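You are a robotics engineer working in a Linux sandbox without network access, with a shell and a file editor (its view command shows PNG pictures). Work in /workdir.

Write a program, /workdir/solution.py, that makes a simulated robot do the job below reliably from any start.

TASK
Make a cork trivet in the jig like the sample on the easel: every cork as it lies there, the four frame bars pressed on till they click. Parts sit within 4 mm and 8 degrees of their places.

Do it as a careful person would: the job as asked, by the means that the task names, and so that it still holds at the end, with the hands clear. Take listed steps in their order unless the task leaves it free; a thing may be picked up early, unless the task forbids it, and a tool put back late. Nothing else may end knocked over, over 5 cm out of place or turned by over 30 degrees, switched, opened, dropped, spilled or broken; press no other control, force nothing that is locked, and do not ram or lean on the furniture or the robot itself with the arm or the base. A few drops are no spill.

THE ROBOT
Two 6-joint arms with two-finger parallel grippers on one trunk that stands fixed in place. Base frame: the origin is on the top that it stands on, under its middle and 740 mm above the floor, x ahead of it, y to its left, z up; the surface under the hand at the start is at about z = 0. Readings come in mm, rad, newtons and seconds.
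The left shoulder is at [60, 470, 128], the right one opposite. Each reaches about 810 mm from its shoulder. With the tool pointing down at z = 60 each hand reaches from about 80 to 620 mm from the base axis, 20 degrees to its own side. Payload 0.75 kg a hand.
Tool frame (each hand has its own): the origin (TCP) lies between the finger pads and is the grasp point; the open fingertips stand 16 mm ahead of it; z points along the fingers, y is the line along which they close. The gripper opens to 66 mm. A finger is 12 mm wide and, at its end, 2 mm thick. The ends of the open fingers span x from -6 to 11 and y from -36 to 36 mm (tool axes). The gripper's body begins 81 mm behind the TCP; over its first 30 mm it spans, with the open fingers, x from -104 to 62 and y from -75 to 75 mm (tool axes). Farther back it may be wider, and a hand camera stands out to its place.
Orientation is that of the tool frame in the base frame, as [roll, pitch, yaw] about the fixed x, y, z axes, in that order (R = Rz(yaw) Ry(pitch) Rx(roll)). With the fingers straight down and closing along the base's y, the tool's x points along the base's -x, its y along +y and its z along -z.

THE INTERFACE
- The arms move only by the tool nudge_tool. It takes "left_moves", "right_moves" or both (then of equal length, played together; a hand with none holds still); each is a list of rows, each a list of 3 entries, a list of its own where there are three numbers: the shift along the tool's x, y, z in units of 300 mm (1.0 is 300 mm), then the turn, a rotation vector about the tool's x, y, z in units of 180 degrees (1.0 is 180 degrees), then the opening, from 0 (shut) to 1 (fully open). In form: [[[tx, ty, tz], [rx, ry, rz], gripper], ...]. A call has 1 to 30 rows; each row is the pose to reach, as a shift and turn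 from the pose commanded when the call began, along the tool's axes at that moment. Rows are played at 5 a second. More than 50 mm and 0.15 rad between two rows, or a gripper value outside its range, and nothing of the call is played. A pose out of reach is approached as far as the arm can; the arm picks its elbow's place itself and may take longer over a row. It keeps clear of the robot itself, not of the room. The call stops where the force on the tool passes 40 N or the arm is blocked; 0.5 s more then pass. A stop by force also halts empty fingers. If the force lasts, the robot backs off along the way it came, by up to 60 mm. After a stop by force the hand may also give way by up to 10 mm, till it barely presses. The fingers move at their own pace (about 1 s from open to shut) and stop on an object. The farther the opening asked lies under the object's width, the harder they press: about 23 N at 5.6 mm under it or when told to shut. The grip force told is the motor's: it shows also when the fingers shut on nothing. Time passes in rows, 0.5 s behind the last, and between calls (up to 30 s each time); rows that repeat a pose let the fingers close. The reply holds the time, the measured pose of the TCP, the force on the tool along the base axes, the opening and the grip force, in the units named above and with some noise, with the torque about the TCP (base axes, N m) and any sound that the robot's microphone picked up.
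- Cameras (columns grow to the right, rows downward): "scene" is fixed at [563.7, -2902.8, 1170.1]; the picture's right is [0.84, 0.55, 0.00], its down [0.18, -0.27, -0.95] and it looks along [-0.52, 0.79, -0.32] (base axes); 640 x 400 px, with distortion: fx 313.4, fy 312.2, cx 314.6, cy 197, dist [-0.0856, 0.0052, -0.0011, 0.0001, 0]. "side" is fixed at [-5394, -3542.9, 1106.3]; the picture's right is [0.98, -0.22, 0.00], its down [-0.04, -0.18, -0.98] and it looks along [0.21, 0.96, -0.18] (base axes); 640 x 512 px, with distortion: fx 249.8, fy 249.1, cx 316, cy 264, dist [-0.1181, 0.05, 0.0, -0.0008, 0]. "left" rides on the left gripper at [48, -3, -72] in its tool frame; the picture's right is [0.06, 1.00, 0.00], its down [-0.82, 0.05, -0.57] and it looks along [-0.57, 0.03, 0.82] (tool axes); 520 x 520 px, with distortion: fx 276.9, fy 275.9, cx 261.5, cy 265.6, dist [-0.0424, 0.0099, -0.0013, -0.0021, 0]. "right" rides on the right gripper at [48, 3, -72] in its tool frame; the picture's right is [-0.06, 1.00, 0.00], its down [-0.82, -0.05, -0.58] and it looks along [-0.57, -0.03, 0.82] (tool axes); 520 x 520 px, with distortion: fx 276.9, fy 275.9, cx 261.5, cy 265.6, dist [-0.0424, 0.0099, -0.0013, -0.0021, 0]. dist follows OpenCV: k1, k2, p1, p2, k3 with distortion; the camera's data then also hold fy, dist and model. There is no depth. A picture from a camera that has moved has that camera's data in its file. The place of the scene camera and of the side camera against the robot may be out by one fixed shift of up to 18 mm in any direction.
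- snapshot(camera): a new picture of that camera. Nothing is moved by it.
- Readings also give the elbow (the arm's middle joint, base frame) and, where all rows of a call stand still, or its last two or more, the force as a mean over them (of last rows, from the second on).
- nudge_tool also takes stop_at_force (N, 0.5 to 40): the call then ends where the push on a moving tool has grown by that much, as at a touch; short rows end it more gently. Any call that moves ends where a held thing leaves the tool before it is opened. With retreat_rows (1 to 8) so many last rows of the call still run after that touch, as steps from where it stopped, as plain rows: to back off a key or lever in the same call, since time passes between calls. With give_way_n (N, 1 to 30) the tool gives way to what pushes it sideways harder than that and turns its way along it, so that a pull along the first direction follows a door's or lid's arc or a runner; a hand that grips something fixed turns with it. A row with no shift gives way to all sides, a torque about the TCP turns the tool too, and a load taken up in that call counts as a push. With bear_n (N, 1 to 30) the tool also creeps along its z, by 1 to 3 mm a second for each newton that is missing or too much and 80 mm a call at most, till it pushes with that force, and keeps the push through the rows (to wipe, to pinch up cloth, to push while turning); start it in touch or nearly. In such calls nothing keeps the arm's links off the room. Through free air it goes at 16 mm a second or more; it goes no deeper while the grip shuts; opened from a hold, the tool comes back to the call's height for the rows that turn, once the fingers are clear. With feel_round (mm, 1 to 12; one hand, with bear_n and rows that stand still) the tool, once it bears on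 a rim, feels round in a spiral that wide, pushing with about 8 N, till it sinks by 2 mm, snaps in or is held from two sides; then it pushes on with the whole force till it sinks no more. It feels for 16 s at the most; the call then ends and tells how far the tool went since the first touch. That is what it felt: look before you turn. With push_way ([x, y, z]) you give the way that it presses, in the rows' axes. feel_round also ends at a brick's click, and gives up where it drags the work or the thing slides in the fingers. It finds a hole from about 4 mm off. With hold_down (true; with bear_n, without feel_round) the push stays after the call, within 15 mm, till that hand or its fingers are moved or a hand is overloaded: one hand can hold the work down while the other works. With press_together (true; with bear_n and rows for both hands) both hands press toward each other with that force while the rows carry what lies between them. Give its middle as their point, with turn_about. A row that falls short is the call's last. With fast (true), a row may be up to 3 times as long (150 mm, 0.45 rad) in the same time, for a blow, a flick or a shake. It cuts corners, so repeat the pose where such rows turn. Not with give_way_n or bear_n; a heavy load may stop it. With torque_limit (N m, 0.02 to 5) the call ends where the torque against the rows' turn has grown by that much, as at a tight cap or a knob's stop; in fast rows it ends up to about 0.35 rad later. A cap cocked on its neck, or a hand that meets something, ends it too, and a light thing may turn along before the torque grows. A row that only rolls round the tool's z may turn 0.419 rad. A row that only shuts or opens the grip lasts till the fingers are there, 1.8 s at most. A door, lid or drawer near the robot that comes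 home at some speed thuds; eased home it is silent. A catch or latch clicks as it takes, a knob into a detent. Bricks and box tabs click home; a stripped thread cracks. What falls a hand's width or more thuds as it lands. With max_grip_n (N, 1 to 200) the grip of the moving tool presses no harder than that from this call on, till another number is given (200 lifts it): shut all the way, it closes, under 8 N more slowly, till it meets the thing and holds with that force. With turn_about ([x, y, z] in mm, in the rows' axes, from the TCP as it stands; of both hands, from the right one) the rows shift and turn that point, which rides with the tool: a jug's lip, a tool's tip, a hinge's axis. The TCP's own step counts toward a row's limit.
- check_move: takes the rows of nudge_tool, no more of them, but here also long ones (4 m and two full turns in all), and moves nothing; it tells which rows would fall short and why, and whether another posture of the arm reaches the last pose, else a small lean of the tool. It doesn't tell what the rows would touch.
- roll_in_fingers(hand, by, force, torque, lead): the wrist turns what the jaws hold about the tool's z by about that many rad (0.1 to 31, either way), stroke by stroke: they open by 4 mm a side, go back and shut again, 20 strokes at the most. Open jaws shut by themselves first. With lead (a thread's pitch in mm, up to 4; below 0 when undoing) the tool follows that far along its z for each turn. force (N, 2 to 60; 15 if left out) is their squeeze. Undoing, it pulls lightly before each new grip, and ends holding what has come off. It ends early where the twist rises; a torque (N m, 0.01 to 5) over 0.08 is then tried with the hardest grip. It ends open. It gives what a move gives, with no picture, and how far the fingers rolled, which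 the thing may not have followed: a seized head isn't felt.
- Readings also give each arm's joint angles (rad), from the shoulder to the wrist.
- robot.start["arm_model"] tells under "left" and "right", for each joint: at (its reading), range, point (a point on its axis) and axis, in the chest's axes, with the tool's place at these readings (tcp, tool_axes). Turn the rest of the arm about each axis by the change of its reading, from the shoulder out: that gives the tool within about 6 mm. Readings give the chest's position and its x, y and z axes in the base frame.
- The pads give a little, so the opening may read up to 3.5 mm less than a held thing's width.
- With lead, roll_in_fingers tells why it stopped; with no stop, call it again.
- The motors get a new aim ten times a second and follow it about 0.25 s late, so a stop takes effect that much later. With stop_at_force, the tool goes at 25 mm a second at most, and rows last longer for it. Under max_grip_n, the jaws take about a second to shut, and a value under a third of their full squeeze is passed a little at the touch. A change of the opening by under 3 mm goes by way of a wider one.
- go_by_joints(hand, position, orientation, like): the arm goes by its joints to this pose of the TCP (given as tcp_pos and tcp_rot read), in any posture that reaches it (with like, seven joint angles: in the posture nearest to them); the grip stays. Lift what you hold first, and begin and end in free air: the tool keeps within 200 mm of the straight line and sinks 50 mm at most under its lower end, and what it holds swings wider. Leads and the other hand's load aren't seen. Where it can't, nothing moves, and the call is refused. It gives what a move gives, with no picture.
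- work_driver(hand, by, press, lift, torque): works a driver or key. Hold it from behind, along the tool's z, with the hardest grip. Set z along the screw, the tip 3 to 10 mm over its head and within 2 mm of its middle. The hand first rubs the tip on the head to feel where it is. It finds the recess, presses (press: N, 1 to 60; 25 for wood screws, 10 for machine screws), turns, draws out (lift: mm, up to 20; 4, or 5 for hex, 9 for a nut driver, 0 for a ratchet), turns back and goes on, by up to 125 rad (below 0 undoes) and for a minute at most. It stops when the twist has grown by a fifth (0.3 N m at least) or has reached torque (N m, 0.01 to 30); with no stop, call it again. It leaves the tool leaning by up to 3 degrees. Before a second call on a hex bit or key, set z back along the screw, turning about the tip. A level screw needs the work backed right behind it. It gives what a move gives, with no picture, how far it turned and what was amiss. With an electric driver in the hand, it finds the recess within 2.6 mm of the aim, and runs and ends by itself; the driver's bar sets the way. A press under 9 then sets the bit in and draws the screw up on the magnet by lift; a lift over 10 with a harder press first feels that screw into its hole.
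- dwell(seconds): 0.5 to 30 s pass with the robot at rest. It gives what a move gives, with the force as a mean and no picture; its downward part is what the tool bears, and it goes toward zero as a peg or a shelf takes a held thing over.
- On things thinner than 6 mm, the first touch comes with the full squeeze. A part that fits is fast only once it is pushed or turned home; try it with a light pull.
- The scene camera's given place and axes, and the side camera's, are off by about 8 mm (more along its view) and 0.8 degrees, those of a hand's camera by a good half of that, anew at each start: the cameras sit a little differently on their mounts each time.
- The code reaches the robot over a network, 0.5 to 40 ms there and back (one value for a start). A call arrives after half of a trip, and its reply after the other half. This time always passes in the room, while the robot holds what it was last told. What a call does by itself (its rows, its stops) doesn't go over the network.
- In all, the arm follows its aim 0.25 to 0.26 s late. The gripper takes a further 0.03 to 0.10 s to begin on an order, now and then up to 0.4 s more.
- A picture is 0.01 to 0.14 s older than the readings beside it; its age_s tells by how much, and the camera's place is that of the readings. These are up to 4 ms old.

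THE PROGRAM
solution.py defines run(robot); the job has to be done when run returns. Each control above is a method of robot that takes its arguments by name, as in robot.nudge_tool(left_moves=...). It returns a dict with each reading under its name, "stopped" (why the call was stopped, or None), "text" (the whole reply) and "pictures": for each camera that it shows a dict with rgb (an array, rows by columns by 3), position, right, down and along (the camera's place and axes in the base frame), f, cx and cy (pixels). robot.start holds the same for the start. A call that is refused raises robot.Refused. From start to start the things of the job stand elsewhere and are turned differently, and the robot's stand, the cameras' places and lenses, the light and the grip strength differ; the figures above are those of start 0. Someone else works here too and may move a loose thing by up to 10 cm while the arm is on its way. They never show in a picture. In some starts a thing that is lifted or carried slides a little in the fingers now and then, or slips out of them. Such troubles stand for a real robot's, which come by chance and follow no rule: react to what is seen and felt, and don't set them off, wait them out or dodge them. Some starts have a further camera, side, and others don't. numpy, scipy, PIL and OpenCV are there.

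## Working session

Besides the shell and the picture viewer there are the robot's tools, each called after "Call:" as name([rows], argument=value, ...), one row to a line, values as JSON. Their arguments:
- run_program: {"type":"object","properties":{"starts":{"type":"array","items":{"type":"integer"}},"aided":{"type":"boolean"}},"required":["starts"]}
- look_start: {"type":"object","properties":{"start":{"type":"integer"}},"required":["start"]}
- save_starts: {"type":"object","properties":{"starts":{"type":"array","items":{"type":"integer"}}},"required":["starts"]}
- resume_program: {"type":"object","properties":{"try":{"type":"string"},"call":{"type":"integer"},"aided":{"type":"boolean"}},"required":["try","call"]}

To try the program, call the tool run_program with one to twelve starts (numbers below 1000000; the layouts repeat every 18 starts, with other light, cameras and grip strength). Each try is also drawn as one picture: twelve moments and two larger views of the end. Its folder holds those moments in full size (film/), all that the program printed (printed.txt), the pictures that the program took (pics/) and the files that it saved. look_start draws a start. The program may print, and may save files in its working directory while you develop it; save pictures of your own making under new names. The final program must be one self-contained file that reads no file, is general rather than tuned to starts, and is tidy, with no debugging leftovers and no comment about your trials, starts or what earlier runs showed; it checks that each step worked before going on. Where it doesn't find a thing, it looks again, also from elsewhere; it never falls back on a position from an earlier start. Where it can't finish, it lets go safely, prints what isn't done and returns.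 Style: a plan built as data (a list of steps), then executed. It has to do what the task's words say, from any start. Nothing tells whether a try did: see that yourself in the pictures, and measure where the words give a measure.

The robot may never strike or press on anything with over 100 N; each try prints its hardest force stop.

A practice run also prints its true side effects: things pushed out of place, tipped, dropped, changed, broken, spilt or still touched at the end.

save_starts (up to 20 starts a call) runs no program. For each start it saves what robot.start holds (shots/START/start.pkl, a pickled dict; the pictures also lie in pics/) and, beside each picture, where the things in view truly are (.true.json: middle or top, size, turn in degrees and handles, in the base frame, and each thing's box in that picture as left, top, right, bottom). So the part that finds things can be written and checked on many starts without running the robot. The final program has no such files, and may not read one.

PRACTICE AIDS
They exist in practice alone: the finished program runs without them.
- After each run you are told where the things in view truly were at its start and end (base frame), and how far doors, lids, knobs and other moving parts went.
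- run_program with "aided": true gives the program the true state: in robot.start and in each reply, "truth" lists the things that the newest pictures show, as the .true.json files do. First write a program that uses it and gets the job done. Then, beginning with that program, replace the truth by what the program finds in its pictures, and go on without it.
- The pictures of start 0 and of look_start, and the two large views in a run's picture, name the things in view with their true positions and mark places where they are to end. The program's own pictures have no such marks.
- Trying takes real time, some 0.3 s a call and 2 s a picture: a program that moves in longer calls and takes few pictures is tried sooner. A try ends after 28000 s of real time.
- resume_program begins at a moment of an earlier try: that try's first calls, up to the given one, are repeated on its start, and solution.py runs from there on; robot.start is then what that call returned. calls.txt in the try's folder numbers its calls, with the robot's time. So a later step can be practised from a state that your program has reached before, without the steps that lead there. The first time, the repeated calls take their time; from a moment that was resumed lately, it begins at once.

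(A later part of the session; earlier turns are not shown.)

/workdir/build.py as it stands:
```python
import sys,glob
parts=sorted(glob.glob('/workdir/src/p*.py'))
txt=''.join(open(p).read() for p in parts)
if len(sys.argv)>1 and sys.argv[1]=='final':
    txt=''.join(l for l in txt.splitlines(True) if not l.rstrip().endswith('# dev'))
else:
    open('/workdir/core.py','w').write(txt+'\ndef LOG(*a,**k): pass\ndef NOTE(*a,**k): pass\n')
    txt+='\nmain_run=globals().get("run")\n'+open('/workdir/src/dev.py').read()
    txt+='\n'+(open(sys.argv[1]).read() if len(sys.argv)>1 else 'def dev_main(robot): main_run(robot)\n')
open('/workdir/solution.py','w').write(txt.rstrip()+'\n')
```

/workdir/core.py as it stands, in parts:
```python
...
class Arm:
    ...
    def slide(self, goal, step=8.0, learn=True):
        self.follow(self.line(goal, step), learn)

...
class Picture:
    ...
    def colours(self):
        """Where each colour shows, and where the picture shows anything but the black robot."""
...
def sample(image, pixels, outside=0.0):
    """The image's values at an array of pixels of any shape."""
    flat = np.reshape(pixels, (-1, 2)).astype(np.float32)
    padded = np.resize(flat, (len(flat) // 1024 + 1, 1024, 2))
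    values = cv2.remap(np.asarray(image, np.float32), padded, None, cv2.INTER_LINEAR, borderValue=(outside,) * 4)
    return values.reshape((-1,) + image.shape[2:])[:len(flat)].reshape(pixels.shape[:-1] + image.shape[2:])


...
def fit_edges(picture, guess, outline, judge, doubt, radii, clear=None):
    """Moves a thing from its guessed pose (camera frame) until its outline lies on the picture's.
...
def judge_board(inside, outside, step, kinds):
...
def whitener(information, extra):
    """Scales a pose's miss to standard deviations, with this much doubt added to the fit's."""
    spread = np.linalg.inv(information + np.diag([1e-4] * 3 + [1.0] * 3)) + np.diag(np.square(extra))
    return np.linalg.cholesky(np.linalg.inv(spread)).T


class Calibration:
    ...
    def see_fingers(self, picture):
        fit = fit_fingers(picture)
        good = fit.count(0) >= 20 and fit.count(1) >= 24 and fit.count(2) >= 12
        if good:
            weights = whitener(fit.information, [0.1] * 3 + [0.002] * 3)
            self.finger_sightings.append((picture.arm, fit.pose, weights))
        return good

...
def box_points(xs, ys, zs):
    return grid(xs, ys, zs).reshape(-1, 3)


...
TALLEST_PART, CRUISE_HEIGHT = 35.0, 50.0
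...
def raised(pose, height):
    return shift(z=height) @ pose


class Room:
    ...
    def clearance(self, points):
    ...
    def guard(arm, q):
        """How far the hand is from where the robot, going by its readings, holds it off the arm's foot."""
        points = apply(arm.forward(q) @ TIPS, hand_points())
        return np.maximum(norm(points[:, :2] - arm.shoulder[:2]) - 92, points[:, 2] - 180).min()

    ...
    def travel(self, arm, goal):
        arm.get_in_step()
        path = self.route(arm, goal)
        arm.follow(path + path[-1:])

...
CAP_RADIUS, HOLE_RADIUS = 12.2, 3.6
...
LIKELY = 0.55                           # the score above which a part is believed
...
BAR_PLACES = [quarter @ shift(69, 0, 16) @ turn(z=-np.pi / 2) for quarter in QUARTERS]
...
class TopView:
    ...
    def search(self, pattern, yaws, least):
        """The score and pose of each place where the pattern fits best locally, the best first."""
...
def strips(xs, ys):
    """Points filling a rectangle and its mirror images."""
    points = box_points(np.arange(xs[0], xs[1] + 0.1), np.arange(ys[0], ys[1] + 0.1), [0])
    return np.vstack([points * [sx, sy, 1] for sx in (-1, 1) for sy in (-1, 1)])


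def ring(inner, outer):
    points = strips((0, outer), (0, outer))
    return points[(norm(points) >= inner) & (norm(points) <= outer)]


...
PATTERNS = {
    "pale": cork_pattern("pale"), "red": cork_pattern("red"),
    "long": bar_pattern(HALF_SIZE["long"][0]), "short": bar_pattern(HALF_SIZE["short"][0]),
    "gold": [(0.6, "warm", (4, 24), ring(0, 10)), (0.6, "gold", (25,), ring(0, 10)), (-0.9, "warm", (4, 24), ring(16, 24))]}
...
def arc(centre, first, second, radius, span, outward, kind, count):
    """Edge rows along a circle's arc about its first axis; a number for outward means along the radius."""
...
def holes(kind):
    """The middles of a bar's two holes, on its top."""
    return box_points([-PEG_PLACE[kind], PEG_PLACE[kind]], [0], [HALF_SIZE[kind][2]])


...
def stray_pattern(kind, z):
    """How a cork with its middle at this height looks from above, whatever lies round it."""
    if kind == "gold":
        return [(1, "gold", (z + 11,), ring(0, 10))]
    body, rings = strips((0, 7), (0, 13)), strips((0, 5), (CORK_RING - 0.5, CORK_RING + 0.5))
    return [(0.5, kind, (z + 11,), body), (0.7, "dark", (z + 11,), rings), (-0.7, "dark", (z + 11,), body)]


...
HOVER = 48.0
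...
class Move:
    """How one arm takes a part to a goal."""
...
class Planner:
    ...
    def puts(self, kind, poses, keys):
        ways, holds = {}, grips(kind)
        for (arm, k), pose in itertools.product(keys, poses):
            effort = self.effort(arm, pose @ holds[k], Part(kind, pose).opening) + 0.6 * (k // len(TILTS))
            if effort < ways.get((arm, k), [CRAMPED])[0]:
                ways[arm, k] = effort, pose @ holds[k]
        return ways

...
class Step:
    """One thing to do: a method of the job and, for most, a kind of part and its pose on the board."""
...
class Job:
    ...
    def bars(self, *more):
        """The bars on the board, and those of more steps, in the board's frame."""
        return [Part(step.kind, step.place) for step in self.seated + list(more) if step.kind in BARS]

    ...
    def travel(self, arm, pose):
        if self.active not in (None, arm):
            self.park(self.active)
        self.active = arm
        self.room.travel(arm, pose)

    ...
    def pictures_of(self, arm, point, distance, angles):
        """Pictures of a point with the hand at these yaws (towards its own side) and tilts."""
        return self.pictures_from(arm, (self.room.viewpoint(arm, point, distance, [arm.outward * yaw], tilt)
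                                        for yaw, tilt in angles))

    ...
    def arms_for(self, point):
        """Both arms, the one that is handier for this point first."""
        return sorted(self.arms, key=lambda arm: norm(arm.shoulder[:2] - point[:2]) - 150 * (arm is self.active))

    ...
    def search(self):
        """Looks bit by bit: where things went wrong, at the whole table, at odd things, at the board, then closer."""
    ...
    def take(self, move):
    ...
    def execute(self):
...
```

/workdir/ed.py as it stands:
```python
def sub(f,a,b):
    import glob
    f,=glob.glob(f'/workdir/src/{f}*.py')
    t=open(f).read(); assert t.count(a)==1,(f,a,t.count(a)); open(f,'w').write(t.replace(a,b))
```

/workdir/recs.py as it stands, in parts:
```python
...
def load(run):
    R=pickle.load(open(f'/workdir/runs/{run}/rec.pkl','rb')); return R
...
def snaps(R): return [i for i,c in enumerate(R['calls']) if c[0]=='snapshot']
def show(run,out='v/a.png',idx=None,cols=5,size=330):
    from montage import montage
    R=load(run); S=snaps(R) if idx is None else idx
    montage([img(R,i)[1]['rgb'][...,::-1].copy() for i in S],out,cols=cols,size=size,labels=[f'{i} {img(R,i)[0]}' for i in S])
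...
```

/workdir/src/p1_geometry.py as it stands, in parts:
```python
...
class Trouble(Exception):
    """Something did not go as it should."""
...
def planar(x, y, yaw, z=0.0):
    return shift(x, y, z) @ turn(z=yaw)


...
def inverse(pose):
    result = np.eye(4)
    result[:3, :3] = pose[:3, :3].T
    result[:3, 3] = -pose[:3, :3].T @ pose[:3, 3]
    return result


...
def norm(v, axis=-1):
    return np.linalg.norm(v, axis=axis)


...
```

```bash
cd /workdir; cp -r src src_033; python - <<'E'
from ed import sub
sub('p4','''    return fit_edges(picture, guess, lambda eye: edges, judge_finger, [3] * 3 + [0.01] * 3, (5, 3, 2), np.ones_like(dark))''',
'''    doubt = [3] * 3 + [0.01] * 3
    return fit_edges(picture, guess, lambda eye: edges, judge_finger, doubt, (5, 3, 2), np.ones_like(dark))''')
sub('p4','''        self.board_sightings.append((picture.arm, picture.q, fit.pose, whitener(fit.information, [0.25] * 3 + [0.002] * 3)))''',
'''        weights = whitener(fit.information, [0.25] * 3 + [0.002] * 3)
        self.board_sightings.append((picture.arm, picture.q, fit.pose, weights))''')
sub('p4','''def judge_board(inside, outside, step, kinds):
''','''def judge_board(inside, outside, step, kinds):
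    """Steps from wood to anything bluer, or from the jig's steel to the table."""
''')
sub('p4','''    def see_fingers(self, picture):
''','''    def see_fingers(self, picture):
        """Adds a sighting of the open fingers; tells whether they were seen."""
''')
sub('p5','''        return min(self.clearance(points), 2 * (points[:, 2].min() - CRUISE_HEIGHT) + 25, *(self.guard(arm, q) for q in path))''',
'''        over_parts = 2 * (points[:, 2].min() - CRUISE_HEIGHT) + 25
        return min(self.clearance(points), over_parts, *(self.guard(arm, q) for q in path))''')
sub('p5','''    def clearance(self, points):
''','''    def clearance(self, points):
        """The least gap between these points and any obstacle."""
''')
sub('p6','''HALF_SIZE = {"pale": (12, 22, 12), "red": (12, 22, 12), "gold": (13, 13, 13.5), "long": (78, 9, 8), "short": (59.5, 9, 8)}''',
'''HALF_SIZE = {"pale": (12, 22, 12), "red": (12, 22, 12), "gold": (13, 13, 13.5),
             "long": (78, 9, 8), "short": (59.5, 9, 8)}''')
sub('p6','''                value, weight = (np.min([sample(mask, at) for at in pixels], axis=0) for mask in (picture.colours[colour], seen))''',
'''                value, weight = (np.min([sample(mask, at) for at in pixels], axis=0)
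                                 for mask in (picture.colours[colour], seen))''')
sub('p6','''def bar_pattern(half):
    return [(0.3, "brown", (2, 14), strips((0, half - 4), (0, 6))), (0.1, "warm", (2, 14), strips((0, half - 16), (0, 6))),
            (0.3, "warm", (2, 14), strips((half - 16, half - 4), (0, 6))), (0.3, "table", (8,), strips((0, half), (15, 22))),
            (-0.9, "warm", (2, 14), strips((0, half), (13, 20))), (-0.5, "cork", (14,), strips((0, half - 4), (0, 6))),
            (-0.5, "warm", (2, 14), strips((half + 3, half + 15), (0, 6)))]''',
'''def bar_pattern(half):
    """A brown strip of this half length, with the bare table beside it and beyond its ends."""
    return [(0.3, "brown", (2, 14), strips((0, half - 4), (0, 6))),
            (0.1, "warm", (2, 14), strips((0, half - 16), (0, 6))),
            (0.3, "warm", (2, 14), strips((half - 16, half - 4), (0, 6))),
            (0.3, "table", (8,), strips((0, half), (15, 22))),
            (-0.9, "warm", (2, 14), strips((0, half), (13, 20))),
            (-0.5, "cork", (14,), strips((0, half - 4), (0, 6))),
            (-0.5, "warm", (2, 14), strips((half + 3, half + 15), (0, 6)))]''')
sub('p6','''    "gold": [(0.6, "warm", (4, 24), ring(0, 10)), (0.6, "gold", (25,), ring(0, 10)), (-0.9, "warm", (4, 24), ring(16, 24))]}''',
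'''    "gold": [(0.6, "warm", (4, 24), ring(0, 10)), (0.6, "gold", (25,), ring(0, 10)),
             (-0.9, "warm", (4, 24), ring(16, 24))]}''')
sub('p6','''    return [None if max(pale, red) < max(0.5, 0.5 * seen) else "pale" if pale > red else "red" for pale, red, seen in votes]''',
'''    return [None if max(pale, red) < max(0.5, 0.5 * seen) else "pale" if pale > red else "red"
            for pale, red, seen in votes]''')
sub('p6','''        for score, pose in view.search(PATTERNS[kind], [0.0] if kind == "gold" else np.radians(np.arange(0, 180, 6)), least):''',
'''        for score, pose in view.search(PATTERNS[kind], yaws_to_try(kind), least):''')
sub('p6','''def find_parts(view, kinds, least):''','''def yaws_to_try(kind):
    return [0.0] if kind == "gold" else np.radians(np.arange(0, 180, 6))


def find_parts(view, kinds, least):''')
sub('p7s','''    yaws = [0.0] if kind == "gold" else np.radians(np.arange(0, 180, 6))
''','')
sub('p7s','view.search(stray_pattern(kind, z), yaws, 0.55)','view.search(stray_pattern(kind, z), yaws_to_try(kind), LIKELY)')
sub('p7_','''    return np.vstack([arc([0, 0, 11.5], s * towards, sideways, CAP_RADIUS, 1.45, 1, k, 24) for k, s in enumerate((1, -1))])''',
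'''    return np.vstack([arc([0, 0, 11.5], s * towards, sideways, CAP_RADIUS, 1.45, 1, k, 24)
                      for k, s in enumerate((1, -1))])''')
sub('p7_','''    change = step / (inside + outside + 20)
    strength = change[..., 1] - (change[..., 0] + change[..., 2]) / 2
    return strength, (inside[..., 2] > 0.9 * inside[..., 1]) & (inside[..., 1] < 0.75 * inside[..., 0]) & (strength > 0.02)''',
'''    red, green, blue = np.moveaxis(inside, -1, 0)
    change = step / (inside + outside + 20)
    strength = change[..., 1] - (change[..., 0] + change[..., 2]) / 2
    return strength, (blue > 0.9 * green) & (green < 0.75 * red) & (strength > 0.02)''')
sub('p7s','''    guesses = dice.uniform([*view.places[0, 0, :2], -4, 0, -0.5], [*view.places[-1, -1, :2], 44, np.pi, 0.5], (100000, 5))''',
'''    low, high = [*view.places[0, 0, :2], -4, 0, -0.5], [*view.places[-1, -1, :2], 44, np.pi, 0.5]
    guesses = dice.uniform(low, high, (100000, 5))''')
sub('p8','''            moves.append(Move(to_take + to_put * (1.5 if final else 1), arm, part, inverse(part.pose) @ taking, held, putting @ held, final))''',
'''            cost = to_take + to_put * (1.5 if final else 1)
            moves.append(Move(cost, arm, part, inverse(part.pose) @ taking, held, putting @ held, final))''')
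sub('p8','''    def puts(self, kind, poses, keys):
''','''    def puts(self, kind, poses, keys):
        """The ways to put a part down in one of these poses."""
''')
sub('p9','''    plan += [Step("press", f"pressing the {sides[k]} bar home", bars[k], BAR_PLACES[k], setting[k]) for k in order[::-1]]''',
'''    plan += [Step("press", f"pressing the {sides[k]} bar home", bars[k], BAR_PLACES[k], after=setting[k])
             for k in order[::-1]]''')
sub('p9','''        pictures = (picture for arm in self.arms_for(point) for picture in self.pictures_of(arm, point, distance, angles))''',
'''        pictures = (picture for arm in self.arms_for(point)
                    for picture in self.pictures_of(arm, point, distance, angles))''')
sub('p9','''        self.sweep = 2 * [np.array([x, y, 0]) for y in np.linspace(right + 150, left - 130, 5) for x in (far - 130, far / 2 - 40, 70)]''',
'''        self.sweep = 2 * [np.array([x, y, 0]) for y in np.linspace(right + 150, left - 130, 5)
                          for x in (far - 130, far / 2 - 40, 70)]''')
sub('p9','''            letdowns = sum(other.kind == part.kind and norm((other.place - part.place)[:2]) < 10 for other in self.letdowns)''',
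'''            letdowns = sum(other.kind == part.kind and norm((other.place - part.place)[:2]) < 10
                           for other in self.letdowns)''')
sub('p9','''        return sorted((part for part in self.loose if part.kind == kind and part.score > LIKELY), key=lambda part: -part.score)''',
'''        parts = [part for part in self.loose if part.kind == kind and part.score > LIKELY]
        return sorted(parts, key=lambda part: -part.score)''')
sub('p9','''"""Bars that seem to lie about though all of their kind are accounted for: fallen ones look longer or shorter."""''',
'''"""Bars seen over and above those needed of their kind: a fallen bar can look longer or shorter."""''')
sub('p9','''                return min(parts, key=lambda part: (not part.astray, part.score <= LIKELY, norm(part.place - goal[:3, 3])))''',
'''                return min(parts, key=lambda part: (not part.astray, part.score <= LIKELY,
                                                    norm(part.place - goal[:3, 3])))''')
sub('p9','''        spots = [planar(*place, z) for place in box_points(range(60, 520, 24), range(-400, 401, 24), np.arange(6) * np.pi / 6)]''',
'''        places = box_points(range(60, 520, 24), range(-400, 401, 24), np.arange(6) * np.pi / 6)
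        spots = [planar(*place, z) for place in places]''')
sub('p9','''"""Brings a bar in from outside, past the corks' ends, and lowers it in small circles till the pegs find its holes."""''',
'''"""Brings a bar in past the corks' ends and lowers it in small circles till the pegs find its holes."""''')
sub('p9','''class Job:
''','''class Job:
    """Carries out the plan, one step at a time, and keeps track of where the parts are."""

''')
sub('p9','''    def travel(self, arm, pose):
''','''    def travel(self, arm, pose):
        """Takes one hand to a pose, with the other one out of its way."""
''')
sub('p9','''    def take(self, move):
''','''    def take(self, move):
        """Looks at the part once more from close by, grips it and lifts it."""
''')
sub('p9','''    def execute(self):
''','''    def execute(self):
        """Does the first step that is due, again and again; after trouble it recovers before going on."""
''')
sub('p9','''        arm.slide(raised(top, HOVER), 8, learn=False)

    def inspect''','''        arm.slide(raised(top, HOVER), 8, learn=False)
        if self.clicks <= sum(other.action == "press" and other.done for other in self.plan):
            raise Trouble("the bar has not clicked")

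    def inspect''')
E
awk 'length>120 && !/# dev$/ {print FILENAME":"FNR": "$0}' src/p*.py; python build.py; python -c "import core"; diff -r src_033 src | grep -c '^>'
```

```text
62
```

```bash
cd /workdir; cat recs.py | head -40; cat mkstate.py restore.py body1.py; grep -n "TROUBLE\|STEP\|stray\|move" runs/031_start153/log.txt | sed -n '/long/,$p' | tail -70 | cut -c1-150 | head -60
```

```text
# dev: load a recorded run
import pickle,cv2,numpy as np,glob
def load(run):
    R=pickle.load(open(f'/workdir/runs/{run}/rec.pkl','rb')); return R
def img(R,i):
    r=R['calls'][i][2]; (c,p),=r['pictures'].items(); p=dict(p); p['rgb']=cv2.imdecode(p['rgb'],1); return c,p
def snaps(R): return [i for i,c in enumerate(R['calls']) if c[0]=='snapshot']
def show(run,out='v/a.png',idx=None,cols=5,size=330):
    from montage import montage
    R=load(run); S=snaps(R) if idx is None else idx
    montage([img(R,i)[1]['rgb'][...,::-1].copy() for i in S],out,cols=cols,size=size,labels=[f'{i} {img(R,i)[0]}' for i in S])
if __name__=='__main__':
    import sys
    a=sys.argv
    show(a[1],idx=eval(a[2]) if len(a)>2 and a[2]!='-' else None,cols=int(a[3]) if len(a)>3 else 5,size=int(a[4]) if len(a)>4 else 330)
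# dev: writes a python literal of the program state noted in a run (for resume tests)
import sys,pickle,base64,zlib
from recs import *
def blob(run,call=None):
    R=load(run); st=[n for n in R['notes'] if n['tag']=='state' and (call is None or n['call']==call)][-1]
    start={k:v for k,v in R['start'].items() if k in('arm_model','chest position')}
    return st['call'],base64.b64encode(zlib.compress(pickle.dumps((start,st)))).decode()
if __name__=='__main__':
    c,b=blob(sys.argv[1],int(sys.argv[2]) if len(sys.argv)>2 else None)
    open('state_blob.py','w').write(f'import base64,zlib\nSTART0,STATE=_pickle.loads(zlib.decompress(base64.b64decode("{b}")))\n'); print('call',c)
def restore(robot):
    robot.start={**START0,**robot.start}
    job=Job(robot); S=STATE
    for k,a in enumerate(job.arms):
        a.errors=S['errors'][k]; a.band=S['band'][k]; a.command=S['commands'][k]; a.table_colours=S['colours'][k]; a.grip=S['grips'][k]; a.in_step=True
    job.arms[0].clicks=S['clicks']
    job.calibration.board=S['board']; job.room.easel=S['easel']; job.room.walls=S['walls']; job.table=S['table']
    job.active=next((a for a in job.arms if a.side==S['active']),None)
    job.loose[:]=[Part(*p) for p in S['loose']]; job.mishaps=S['mishaps']
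    job.plan=[Step(**s) for s in S['plan']]
    for s in job.plan:
        if s.action=='press': s.after=next(o for o in job.plan if o.action=='put' and o.place is not None and np.allclose(o.place,s.place))
    return job
def dev_main(robot):
    job=restore(robot)
    job.take_stock([p for arm in job.arms for p in job.overhead_pictures(arm)])
    step=next(s for s in job.plan if s.due)
    for s in job.plan:
        if not s.done and s is not step: s.tries=99
    step.tries=3
    job.execute(); job.finish()
438:[423 642s] STEP setting the far bar on its pegs long
439:[423 642s]   move left 2.07 True [572.   234.71   8.  ] 0.87
449:[438 669s] TROUBLE dropped
454:[448 695s]   stray bar long 0.71 [423.41  45.03   9.44   1.58  -0.01]
505:[456 718s] STEP setting the far bar on its pegs long
506:[456 718s]   move left 1.95 True [434.   327.71   8.  ] 0.86
514:[465 731s] TROUBLE the left arm fell short: stopped in row 8 (left hand): the held thing left the tool; the commanded pose is now the measured one
519:[477 762s]   stray bar long 0.64 [283.35 350.83   8.83   1.3    0.  ]
570:[485 784s] STEP setting the far bar on its pegs long
571:[485 784s]   move left 1.95 True [413.32 283.27   8.  ] 0.96
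578:[493 796s] TROUBLE dropped
583:[504 827s]   stray bar long 0.65 [257.24 281.53   8.65   1.31  -0.  ]
634:[512 849s] STEP setting the far bar on its pegs long
635:[512 849s]   move left 2.05 True [412.29 283.14   8.  ] 0.90
651:[535 888s] STEP setting the near bar on its pegs long
652:[535 888s]   move left 0.13 True [354.29 385.14   8.  ] 0.50
659:[546 919s]   stray bar long 0.65 [223.53 371.43   9.48   1.28   0.02]
664:[555 951s]   stray bar long 0.65 [284.08 330.03  19.16   1.24   0.13]
670:[578 1007s]   stray bar long 0.62 [226.19 278.26  43.34   1.29  -0.  ]
721:[597 1078s]   stray bar long 0.56 [186.18 411.35  28.52   0.53   0.07]
726:[606 1110s]   stray bar long 0.52 [461.15 723.01  16.29   2.09   0.06]
731:[615 1140s]   stray bar long 0.70 [245.58 275.02  23.68   1.11  -0.19]
736:[624 1172s]   stray bar long 0.68 [215.94 332.83  12.8    1.27   0.02]
741:[633 1204s]   stray bar long 0.56 [525.15 159.09   9.25   2.9    0.  ]
746:[642 1242s]   stray bar long 0.56 [-94.72 -29.22  48.05   2.91   0.37]
751:[651 1274s]   stray bar long 0.72 [423.45  45.3    8.71   1.59   0.  ]
752:[651 1274s]   move right 24.00 False [422.57  44.71   8.  ] 0.55
759:[664 1322s]   stray bar long 0.74 [423.67  50.02   8.86   1.59  -0.  ]
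760:[664 1322s]   move right 24.34 False [422.57  48.71   8.  ] 0.53
767:[675 1363s]   stray bar long 0.75 [423.65  49.76   8.88   1.59  -0.01]
768:[675 1363s]   stray long [423.65  49.76   8.88]
769:[675 1363s]   move none [423.65  49.76   8.88] 0.75
774:[684 1397s]   stray bar long 0.74 [423.69  49.6    8.86   1.59  -0.01]
775:[684 1397s]   stray long [423.69  49.6    8.86]
776:[684 1397s]   move none [423.69  49.6    8.86] 0.74
781:[693 1430s]   stray bar long 0.73 [423.78  50.02   8.91   1.59  -0.01]
786:[702 1462s]   stray bar long 0.72 [423.83  50.12   8.93   1.58  -0.01]
792:[726 1522s]   stray bar long 0.63 [205.33 259.53  28.42   1.52  -0.26]
842:[742 1570s]   stray bar long 0.54 [533.47 171.35  18.57   2.66  -0.12]
```

```bash
cd /workdir; python - <<'E'
from recs import *
R=load('031_start153'); S=[i for i in snaps(R) if 652<i<=675]
print(S)
show('031_start153',idx=S[:8],cols=4,size=450)
st=[n for n in R['notes'] if n['tag']=='state'][-1]
import numpy as np
print(st['board'][:2,3], st['easel'][:2,3], np.degrees(np.arctan2(st['easel'][1,0],st['easel'][0,0])))
E
```

```text
[655, 657, 659, 661, 664, 666, 668, 670, 672, 675]
[321.67609336  49.49651646] [508.  62.] 3.0000000000000004
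```

View /workdir/v/a.png

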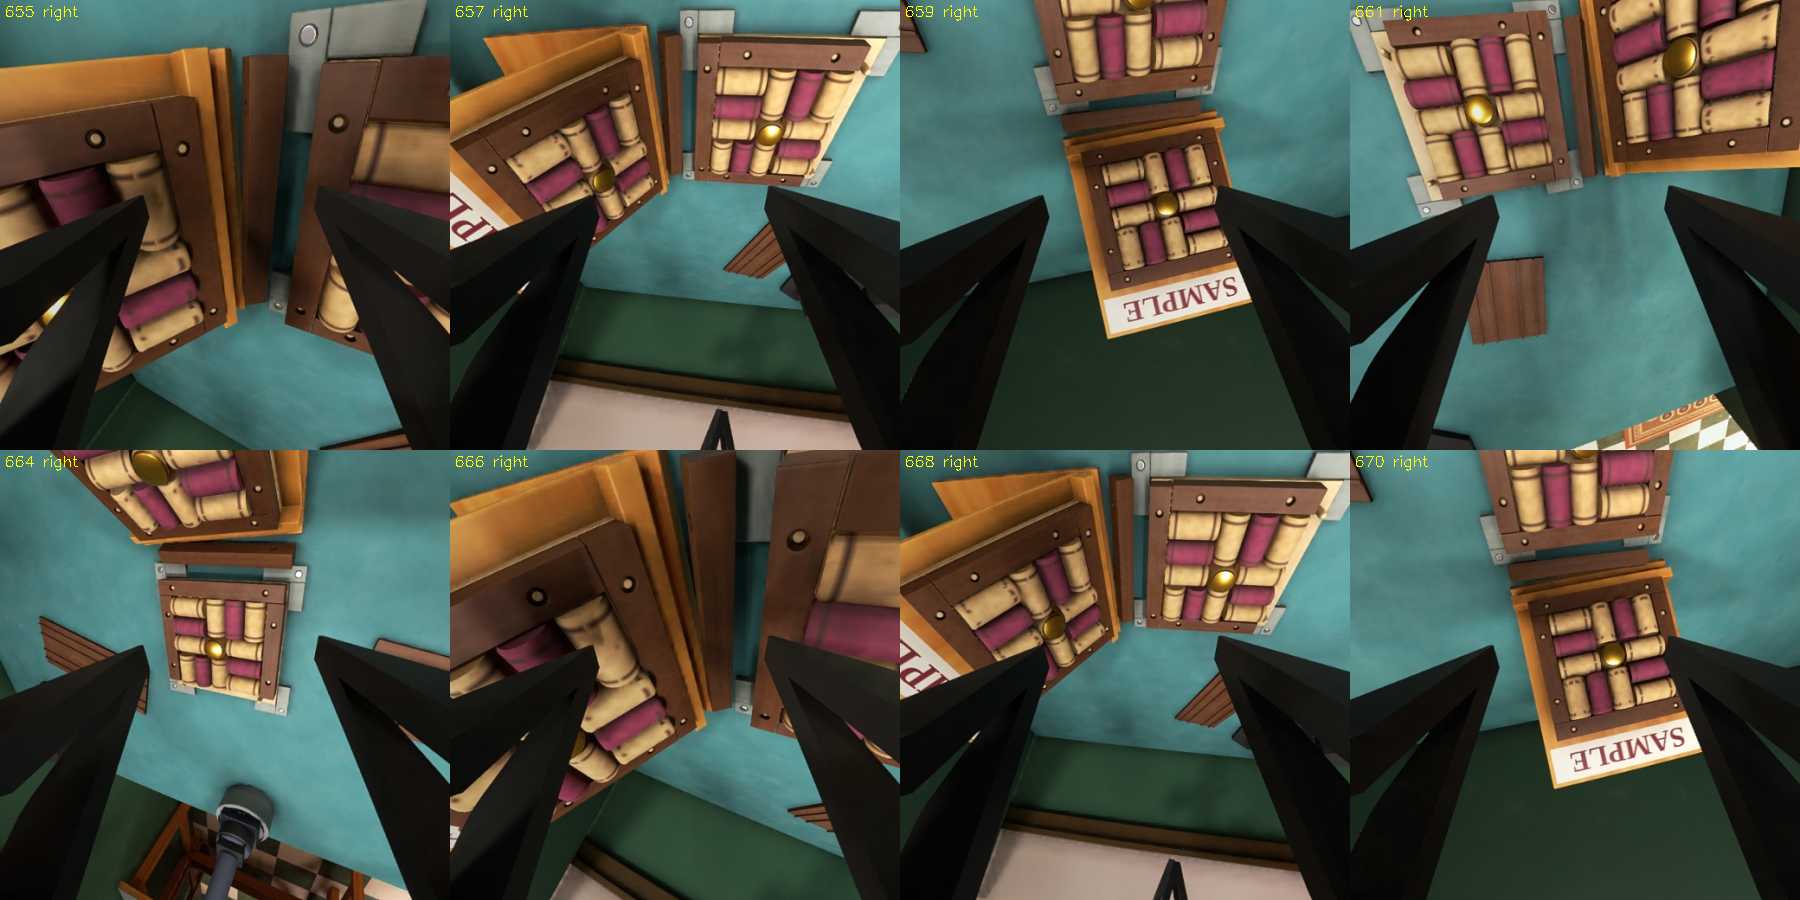

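```bash
cd /workdir; python build.py final; python -m py_compile solution.py && grep -nE "LOG|NOTE|dump|# dev|open\(|pickle|truth" solution.py; wc -l solution.py; md5sum solution.py; cp solution.py final_034.py
```

```text
2048 solution.py
b76d448ae226904188a0858cf8e5c2d4  solution.py
```

Call:
run_program(starts=[1001,1014,1027,1040,1053,1066], aided=false)

```text
start 1001: the program ran to its end; ended at 748 s after 512 calls; force stops 0; side effects: none; picture: runs/034_start1001/film.png
truly, at the start (base frame, mm): pale cork middle [236.0, 113.0, 18.0], turned -8.0 degrees; red cork middle [342.0, -320.0, 18.0], turned 4.0 degrees; pale cork middle [244.0, 176.0, 18.0], turned -8.0 degrees; pale cork middle [253.0, 240.0, 18.0], turned -8.0 degrees; red cork middle [337.0, -256.0, 18.0], turned 4.0 degrees; pale cork middle [262.0, 303.0, 18.0], turned -8.0 degrees; red cork middle [286.0, -324.0, 18.0], turned 4.0 degrees; red cork middle [281.0, -260.0, 18.0], turned 4.0 degrees; pale cork middle [206.0, 310.0, 18.0], turned -8.0 degrees; gold capped cork middle [612.0, -315.0, 14.0], turned 61.0 degrees; long frame bar middle [405.0, 261.0, 8.0], turned -103.0 degrees; long frame bar middle [469.0, 278.0, 8.0], turned 90.0 degrees; short frame bar middle [403.0, -405.0, 8.0], turned -9.0 degrees; short frame bar middle [541.0, -242.0, 8.0], turned -14.0 degrees; cork rest middle [312.0, -290.0, 5.0], turned -86.0 degrees; sample trivet middle [529.0, -48.0, 98.0], turned -89.0 degrees
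truly, at the end (base frame, mm): pale cork middle [367.0, -13.0, 20.0], turned 0.0 degrees; red cork middle [358.0, -72.0, 20.0], turned -90.0 degrees; pale cork middle [274.0, -86.0, 20.0], turned 0.0 degrees; pale cork middle [318.0, -13.0, 20.0], turned 0.0 degrees; red cork middle [343.0, -13.0, 20.0], turned 0.0 degrees; pale cork middle [322.0, -86.0, 20.0], turned -180.0 degrees; pale cork middle [285.0, -2.0, 20.0], turned 90.0 degrees; red cork middle [298.0, -86.0, 20.0], turned 0.0 degrees; pale cork middle [358.0, -96.0, 20.0], turned -90.0 degrees; pale cork middle [284.0, -51.0, 20.0], turned -90.0 degrees; red cork middle [284.0, -27.0, 20.0], turned -90.0 degrees; pale cork middle [358.0, -48.0, 20.0], turned -90.0 degrees; gold capped cork middle [323.0, -49.0, 22.0], turned 76.0 degrees; long frame bar middle [390.0, -49.0, 16.0], turned -90.0 degrees; long frame bar middle [252.0, -49.0, 16.0], turned -90.0 degrees; short frame bar middle [321.0, -118.0, 16.0], turned 90.0 degrees
The trivet is finished.

start 1014: the program ran to its end; ended at 693 s after 472 calls; force stops 0; side effects: none; picture: runs/034_start1014/film.png
truly, at the start (base frame, mm): pale cork middle [290.0, 230.0, 18.0], turned -24.0 degrees; red cork middle [398.0, -236.0, 18.0], turned 3.0 degrees; pale cork middle [317.0, 289.0, 18.0], turned -24.0 degrees; pale cork middle [343.0, 347.0, 18.0], turned -24.0 degrees; red cork middle [394.0, -172.0, 18.0], turned 3.0 degrees; pale cork middle [369.0, 405.0, 18.0], turned -24.0 degrees; pale cork middle [239.0, 253.0, 18.0], turned -24.0 degrees; red cork middle [342.0, -239.0, 18.0], turned 3.0 degrees; pale cork middle [266.0, 312.0, 18.0], turned -24.0 degrees; pale cork middle [292.0, 370.0, 18.0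], turned -24.0 degrees; red cork middle [338.0, -176.0, 18.0], turned 3.0 degrees; pale cork middle [318.0, 428.0, 18.0], turned -24.0 degrees; gold capped cork middle [450.0, -386.0, 14.0], turned -95.0 degrees; long frame bar middle [529.0, 404.0, 8.0], turned -109.0 degrees; long frame bar middle [547.0, 242.0, 8.0], turned -2.0 degrees; short frame bar middle [362.0, -95.0, 8.0], turned 110.0 degrees
truly, at the end (base frame, mm): pale cork middle [367.0, 87.0, 20.0], turned 180.0 degrees; red cork middle [359.0, 27.0, 20.0], turned 90.0 degrees; pale cork middle [274.0, 13.0, 20.0], turned 180.0 degrees; pale cork middle [318.0, 86.0, 20.0], turned 0.0 degrees; red cork middle [284.0, 72.0, 20.0], turned 90.0 degrees; pale cork middle [322.0, 13.0, 20.0], turned 0.0 degrees; pale cork middle [284.0, 96.0, 20.0], turned 90.0 degrees; red cork middle [298.0, 13.0, 20.0], turned 0.0 degrees; pale cork middle [359.0, 3.0, 20.0], turned -90.0 degrees; pale cork middle [284.0, 48.0, 20.0], turned -90.0 degrees; red cork middle [344.0, 86.0, 20.0], turned 180.0 degrees; pale cork middle [358.0, 52.0, 20.0], turned -90.0 degrees; gold capped cork middle [320.0, 49.0, 22.0], turned 131.0 degrees; long frame bar middle [252.0, 49.0, 16.0], turned -90.0 degrees; long frame bar middle [390.0, 49.0, 16.0], turned -90.0 degrees; short frame bar middle [321.0, 118.0, 16.0], turned -90.0 degrees
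The trivet is finished.

start 1027: the program ran to its end; ended at 726 s after 504 calls; force stops 0; side effects: none; picture: runs/034_start1027/film.png
truly, at the start (base frame, mm): pale cork middle [358.0, 248.0, 18.0], turned 2.0 degrees; red cork middle [253.0, -172.0, 18.0], turned 40.0 degrees; pale cork middle [356.0, 312.0, 18.0], turned 2.0 degrees; pale cork middle [354.0, 376.0, 18.0], turned 2.0 degrees; red cork middle [212.0, -122.0, 18.0], turned 40.0 degrees; pale cork middle [351.0, 440.0, 18.0], turned 2.0 degrees; pale cork middle [302.0, 246.0, 18.0], turned 2.0 degrees; red cork middle [210.0, -207.0, 18.0], turned 40.0 degrees; pale cork middle [300.0, 310.0, 18.0], turned 2.0 degrees; pale cork middle [298.0, 374.0, 18.0], turned 2.0 degrees; red cork middle [169.0, -158.0, 18.0], turned 40.0 degrees; pale cork middle [295.0, 438.0, 18.0], turned 2.0 degrees; long frame bar middle [513.0, 277.0, 8.0], turned 55.0 degrees; long frame bar middle [38.0, 219.0, 8.0], turned -69.0 degrees; short frame bar middle [424.0, -141.0, 8.0], turned -66.0 degrees; short frame bar middle [584.0, -179.0, 8.0], turned 147.0 degrees
truly, at the end (base frame, mm): pale cork middle [235.0, 96.0, 20.0], turned 90.0 degrees; red cork middle [248.0, 13.0, 20.0], turned 180.0 degrees; pale cork middle [307.0, 3.0, 20.0], turned -90.0 degrees; pale cork middle [234.0, 48.0, 20.0], turned 89.0 degrees; red cork middle [293.0, 86.0, 20.0], turned 0.0 degrees; pale cork middle [307.0, 51.0, 20.0], turned 90.0 degrees; pale cork middle [317.0, 86.0, 20.0], turned 0.0 degrees; red cork middle [307.0, 27.0, 20.0], turned 90.0 degrees; pale cork middle [224.0, 13.0, 20.0], turned 180.0 degrees; pale cork middle [268.0, 85.0, 20.0], turned 180.0 degrees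; red cork middle [234.0, 72.0, 20.0], turned 89.0 degrees; pale cork middle [272.0, 14.0, 20.0], turned 0.0 degrees; gold capped cork middle [270.0, 50.0, 22.0], turned 106.0 degrees; long frame bar middle [339.0, 49.0, 16.0], turned 90.0 degrees; long frame bar middle [202.0, 50.0, 16.0], turned 90.0 degrees; short frame bar middle [271.0, 118.0, 16.0], turned 89.0 degrees
The trivet is finished.

start 1040: the program ran to its end; ended at 678 s after 471 calls; force stops 0; side effects: none; picture: runs/034_start1040/film.png
truly, at the start (base frame, mm): pale cork middle [345.0, 151.0, 18.0], turned 4.0 degrees; red cork middle [243.0, -284.0, 18.0], turned -16.0 degrees; pale cork middle [341.0, 215.0, 18.0], turned 4.0 degrees; pale cork middle [336.0, 279.0, 18.0], turned 4.0 degrees; red cork middle [261.0, -222.0, 18.0], turned -16.0 degrees; pale cork middle [332.0, 343.0, 18.0], turned 4.0 degrees; pale cork middle [290.0, 147.0, 18.0], turned 4.0 degrees; red cork middle [189.0, -268.0, 18.0], turned -16.0 degrees; pale cork middle [285.0, 211.0, 18.0], turned 4.0 degrees; pale cork middle [281.0, 275.0, 18.0], turned 4.0 degrees; red cork middle [207.0, -207.0, 18.0], turned -16.0 degrees; pale cork middle [276.0, 339.0, 18.0], turned 4.0 degrees; gold capped cork middle [369.0, -161.0, 14.0], turned -42.0 degrees; long frame bar middle [413.0, 225.0, 8.0], turned -86.0 degrees; long frame bar middle [622.0, 214.0, 8.0], turned 136.0 degrees; short frame bar middle [399.0, -413.0, 8.0], turned -39.0 degrees
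truly, at the end (base frame, mm): pale cork middle [367.0, 36.0, 20.0], turned 0.0 degrees; red cork middle [298.0, -37.0, 20.0], turned -180.0 degrees; pale cork middle [358.0, -47.0, 20.0], turned -90.0 degrees; pale cork middle [319.0, 37.0, 20.0], turned 0.0 degrees; red cork middle [344.0, 36.0, 20.0], turned 0.0 degrees; pale cork middle [358.0, 2.0, 20.0], turned -90.0 degrees; pale cork middle [285.0, 47.0, 20.0], turned 89.0 degrees; red cork middle [358.0, -24.0, 20.0], turned 90.0 degrees; pale cork middle [274.0, -37.0, 20.0], turned 180.0 degrees; pale cork middle [285.0, -3.0, 20.0], turned 90.0 degrees; red cork middle [285.0, 22.0, 20.0], turned -90.0 degrees; pale cork middle [322.0, -37.0, 20.0], turned 0.0 degrees; gold capped cork middle [322.0, 1.0, 22.0], turned -56.0 degrees; long frame bar middle [390.0, -1.0, 16.0], turned -90.0 degrees; long frame bar middle [252.0, -1.0, 16.0], turned -90.0 degrees; short frame bar middle [321.0, -70.0, 16.0], turned 90.0 degrees
The trivet is finished.

start 1053: the program ran to its end; ended at 780 s after 532 calls; force stops 0; side effects: none; picture: runs/034_start1053/film.png
truly, at the start (base frame, mm): pale cork middle [242.0, 219.0, 18.0], turned -16.0 degrees; red cork middle [312.0, -214.0, 18.0], turned -9.0 degrees; pale cork middle [259.0, 281.0, 18.0], turned -16.0 degrees; pale cork middle [277.0, 342.0, 18.0], turned -16.0 degrees; red cork middle [322.0, -151.0, 18.0], turned -9.0 degrees; pale cork middle [294.0, 404.0, 18.0], turned -16.0 degrees; pale cork middle [188.0, 234.0, 18.0], turned -16.0 degrees; red cork middle [257.0, -205.0, 18.0], turned -9.0 degrees; pale cork middle [206.0, 296.0, 18.0], turned -16.0 degrees; pale cork middle [223.0, 358.0, 18.0], turned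 -16.0 degrees; red cork middle [267.0, -142.0, 18.0], turned -9.0 degrees; pale cork middle [241.0, 419.0, 18.0], turned -16.0 degrees; gold capped cork middle [465.0, -70.0, 14.0], turned 34.0 degrees; long frame bar middle [430.0, 329.0, 8.0], turned -85.0 degrees; long frame bar middle [569.0, 235.0, 8.0], turned 168.0 degrees; short frame bar middle [271.0, -427.0, 8.0], turned -102.0 degrees
truly, at the end (base frame, mm): pale cork middle [367.0, 86.0, 20.0], turned 0.0 degrees; red cork middle [358.0, 26.0, 20.0], turned 90.0 degrees; pale cork middle [274.0, 12.0, 20.0], turned 180.0 degrees; pale cork middle [319.0, 86.0, 20.0], turned 0.0 degrees; red cork middle [344.0, 85.0, 20.0], turned 0.0 degrees; pale cork middle [323.0, 12.0, 20.0], turned 0.0 degrees; pale cork middle [285.0, 96.0, 20.0], turned 90.0 degrees; red cork middle [298.0, 12.0, 20.0], turned 180.0 degrees; pale cork middle [358.0, 2.0, 20.0], turned 90.0 degrees; pale cork middle [285.0, 47.0, 20.0], turned 90.0 degrees; red cork middle [285.0, 72.0, 20.0], turned 90.0 degrees; pale cork middle [358.0, 51.0, 20.0], turned 90.0 degrees; gold capped cork middle [320.0, 50.0, 22.0], turned -10.0 degrees; long frame bar middle [252.0, 49.0, 16.0], turned 90.0 degrees; long frame bar middle [390.0, 49.0, 16.0], turned 90.0 degrees; short frame bar middle [321.0, -20.0, 16.0], turned -90.0 degrees
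The trivet is finished.

start 1066: the program ran to its end; ended at 8863 s after 4190 calls; force stops 0; side effects: wv cork10 on the floor; wv board was pushed out of place; wv board was dropped, not set down; picture: runs/034_start1066/film.png
truly, at the start (base frame, mm): pale cork middle [336.0, 251.0, 18.0], turned -5.0 degrees; red cork middle [393.0, -254.0, 18.0], turned -20.0 degrees; pale cork middle [342.0, 315.0, 18.0], turned -5.0 degrees; pale cork middle [348.0, 378.0, 18.0], turned -5.0 degrees; red cork middle [414.0, -194.0, 18.0], turned -20.0 degrees; pale cork middle [353.0, 442.0, 18.0], turned -5.0 degrees; pale cork middle [280.0, 256.0, 18.0], turned -5.0 degrees; red cork middle [340.0, -235.0, 18.0], turned -20.0 degrees; pale cork middle [286.0, 320.0, 18.0], turned -5.0 degrees; pale cork middle [292.0, 383.0, 18.0], turned -5.0 degrees; red cork middle [361.0, -175.0, 18.0], turned -20.0 degrees; pale cork middle [298.0, 447.0, 18.0], turned -5.0 degrees; gold capped cork middle [181.0, 17.0, 14.0], turned 7.0 degrees; long frame bar middle [157.0, 330.0, 8.0], turned -115.0 degrees; long frame bar middle [526.0, 364.0, 8.0], turned -96.0 degrees; short frame bar middle [439.0, -412.0, 8.0], turned -158.0 degrees
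truly, at the end (base frame, mm): pale cork middle [517.0, 677.0, 11.0], turned -149.0 degrees; red cork middle [217.0, 83.0, 12.0], turned -90.0 degrees; pale cork middle [286.0, 57.0, 12.0], turned -91.0 degrees; pale cork middle [401.0, 188.0, 12.0], turned -91.0 degrees; red cork middle [353.0, 30.0, 12.0], turned -115.0 degrees; pale cork middle [354.0, 440.0, 18.0], turned 175.0 degrees; pale cork middle [364.0, 583.0, 33.0], turned 102.0 degrees; red cork middle [504.0, 647.0, 12.0], turned 44.0 degrees; pale cork middle [291.0, -47.0, 12.0], turned -179.0 degrees; pale cork middle [311.0, 16.0, 12.0], turned 180.0 degrees; red cork middle [307.0, 474.0, -728.0], turned 88.0 degrees; pale cork middle [360.0, 74.0, 12.0], turned -3.0 degrees; gold capped cork middle [322.0, 51.0, 14.0], turned -8.0 degrees; long frame bar middle [157.0, 330.0, 8.0], turned -115.0 degrees; long frame bar middle [254.0, 50.0, 8.0], turned -88.0 degrees; short frame bar middle [439.0, -412.0, 8.0], turned -158.0 degrees
s: the part is not seen sitting in its place.
Trouble with setting the left bar on its pegs: the fingers have not closed on the fallen bar.
Trouble with setting the left bar on its pegs: the fingers have not closed on the fallen bar.
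Trouble with setting the left bar on its pegs: the fingers have not closed on the fallen bar.
Trouble with setting the right bar on its pegs: the fingers have not closed on the fallen bar.
Trouble with setting the right bar on its pegs: the bar does not go onto its pegs.
Trouble with setting the right bar on its pegs: the bar does not go onto its pegs.
Trouble with setting the right bar on its pegs: the bar does not go onto its pegs.
Trouble with setting the right bar on its pegs: the bar does not go onto its pegs.
Trouble with setting the far bar on its pegs: the part is not seen sitting in its place.
Trouble with setting the far bar on its pegs: the part is not seen sitting in its place.
Trouble with setting the far bar on its pegs: the part is not seen sitting in its place.
Trouble with setting the far bar on its pegs: the part is not seen sitting in its place.
Trouble with setting the far bar on its pegs: the part is not seen sitting in its place.
Trouble with setting the near bar on its pegs: the fingers have not closed on the fallen bar.
Trouble with setting the near bar on its pegs: the part is not seen sitting in its place.
Trouble with setting the near bar on its pegs: the fingers have not closed on the fallen bar.
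Trouble with setting the near bar on its pegs: the fingers have not closed on the fallen bar.
Trouble with setting the near bar on its pegs: the part is not seen sitting in its place.
Not done: laying the middle cork of the far left quarter; laying the middle cork of the near left quarter; laying the middle cork of the near right quarter; laying the middle cork of the far right quarter; laying the outer cork of the far left quarter; laying the outer cork of the near left quarter; laying the outer cork of the near right quarter; laying the outer cork of the far right quarter; laying the inner cork of the far left quarter; laying the inner cork of the near left quarter; laying the inner cork of the near right quarter; laying the inner cork of the far right quarter; setting the left bar on its pegs; setting the right bar on its pegs; setting the far bar on its pegs; setting the near bar on its pegs; pressing the near bar home; pressing the far bar home; pressing the right bar home; pressing the left bar home.
```

```bash
cd /workdir; ls runs/034_start1066 | head; ls runs/034_start1066/pics | wc -l; head -30 runs/034_start1066/printed.txt | cut -c1-170; head -5 runs/034_start1066/calls.txt | cut -c1-250; grep -n -i "stop\|heard\|thud" runs/034_start1066/calls.txt | head -20 | cut -c1-250
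```

```text
calls.txt
film
film.png
pics
printed.txt
solution.py
2722
Trouble with laying the outer cork of the near right quarter: the part is not seen sitting in its place.
Trouble with laying the middle cork of the far left quarter: the part is not seen sitting in its place.
Trouble with laying the middle cork of the far left quarter: the part is not seen sitting in its place.
Trouble with laying the middle cork of the far left quarter: the part is not seen sitting in its place.
Trouble with laying the middle cork of the far left quarter: no such part could be got at.
Trouble with laying the middle cork of the near left quarter: the part is not seen sitting in its place.
Trouble with laying the middle cork of the near left quarter: no such part could be got at.
Trouble with laying the middle cork of the near left quarter: no such part could be got at.
Trouble with laying the middle cork of the near left quarter: the cork does not go down into its place.
Trouble with laying the middle cork of the near right quarter: the part is not seen sitting in its place.
Trouble with laying the middle cork of the far right quarter: the part is not seen sitting in its place.
Trouble with laying the middle cork of the near right quarter: the part is not where it was.
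Trouble with laying the middle cork of the near right quarter: the part is not seen sitting in its place.
Trouble with laying the middle cork of the near right quarter: the part is not seen sitting in its place.
Trouble with laying the middle cork of the far right quarter: the part is not seen sitting in its place.
Trouble with laying the outer cork of the far left quarter: the part is not seen sitting in its place.
Trouble with laying the outer cork of the far left quarter: the cork does not go down into its place.
Trouble with laying the middle cork of the far right quarter: the part is not seen sitting in its place.
Trouble with laying the middle cork of the far right quarter: no such part is to be found.
Trouble with laying the outer cork of the far left quarter: the fingers do not get down to the part.
Trouble with laying the outer cork of the far left quarter: the cork does not go down into its place.
Trouble with laying the outer cork of the near left quarter: the part is not seen sitting in its place.
Trouble with laying the outer cork of the near left quarter: the cork does not go down into its place.
Trouble with laying the outer cork of the near left quarter: the cork does not go down into its place.
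Trouble with laying the outer cork of the near left quarter: the cork does not go down into its place.
Trouble with laying the outer cork of the near right quarter: the part is not seen sitting in its place.
Trouble with laying the outer cork of the far right quarter: the part is not seen sitting in its place.
Trouble with laying the outer cork of the near right quarter: the cork does not go down into its place.
Trouble with laying the outer cork of the near right quarter: the cork does not go down into its place.
Trouble with laying the outer cork of the near right quarter: the cork does not go down into its place.
1 0.8 s nudge_tool
2 1.5 s go_by_joints
3 2.8 s nudge_tool
4 4.1 s nudge_tool
5 4.8 s go_by_joints
```

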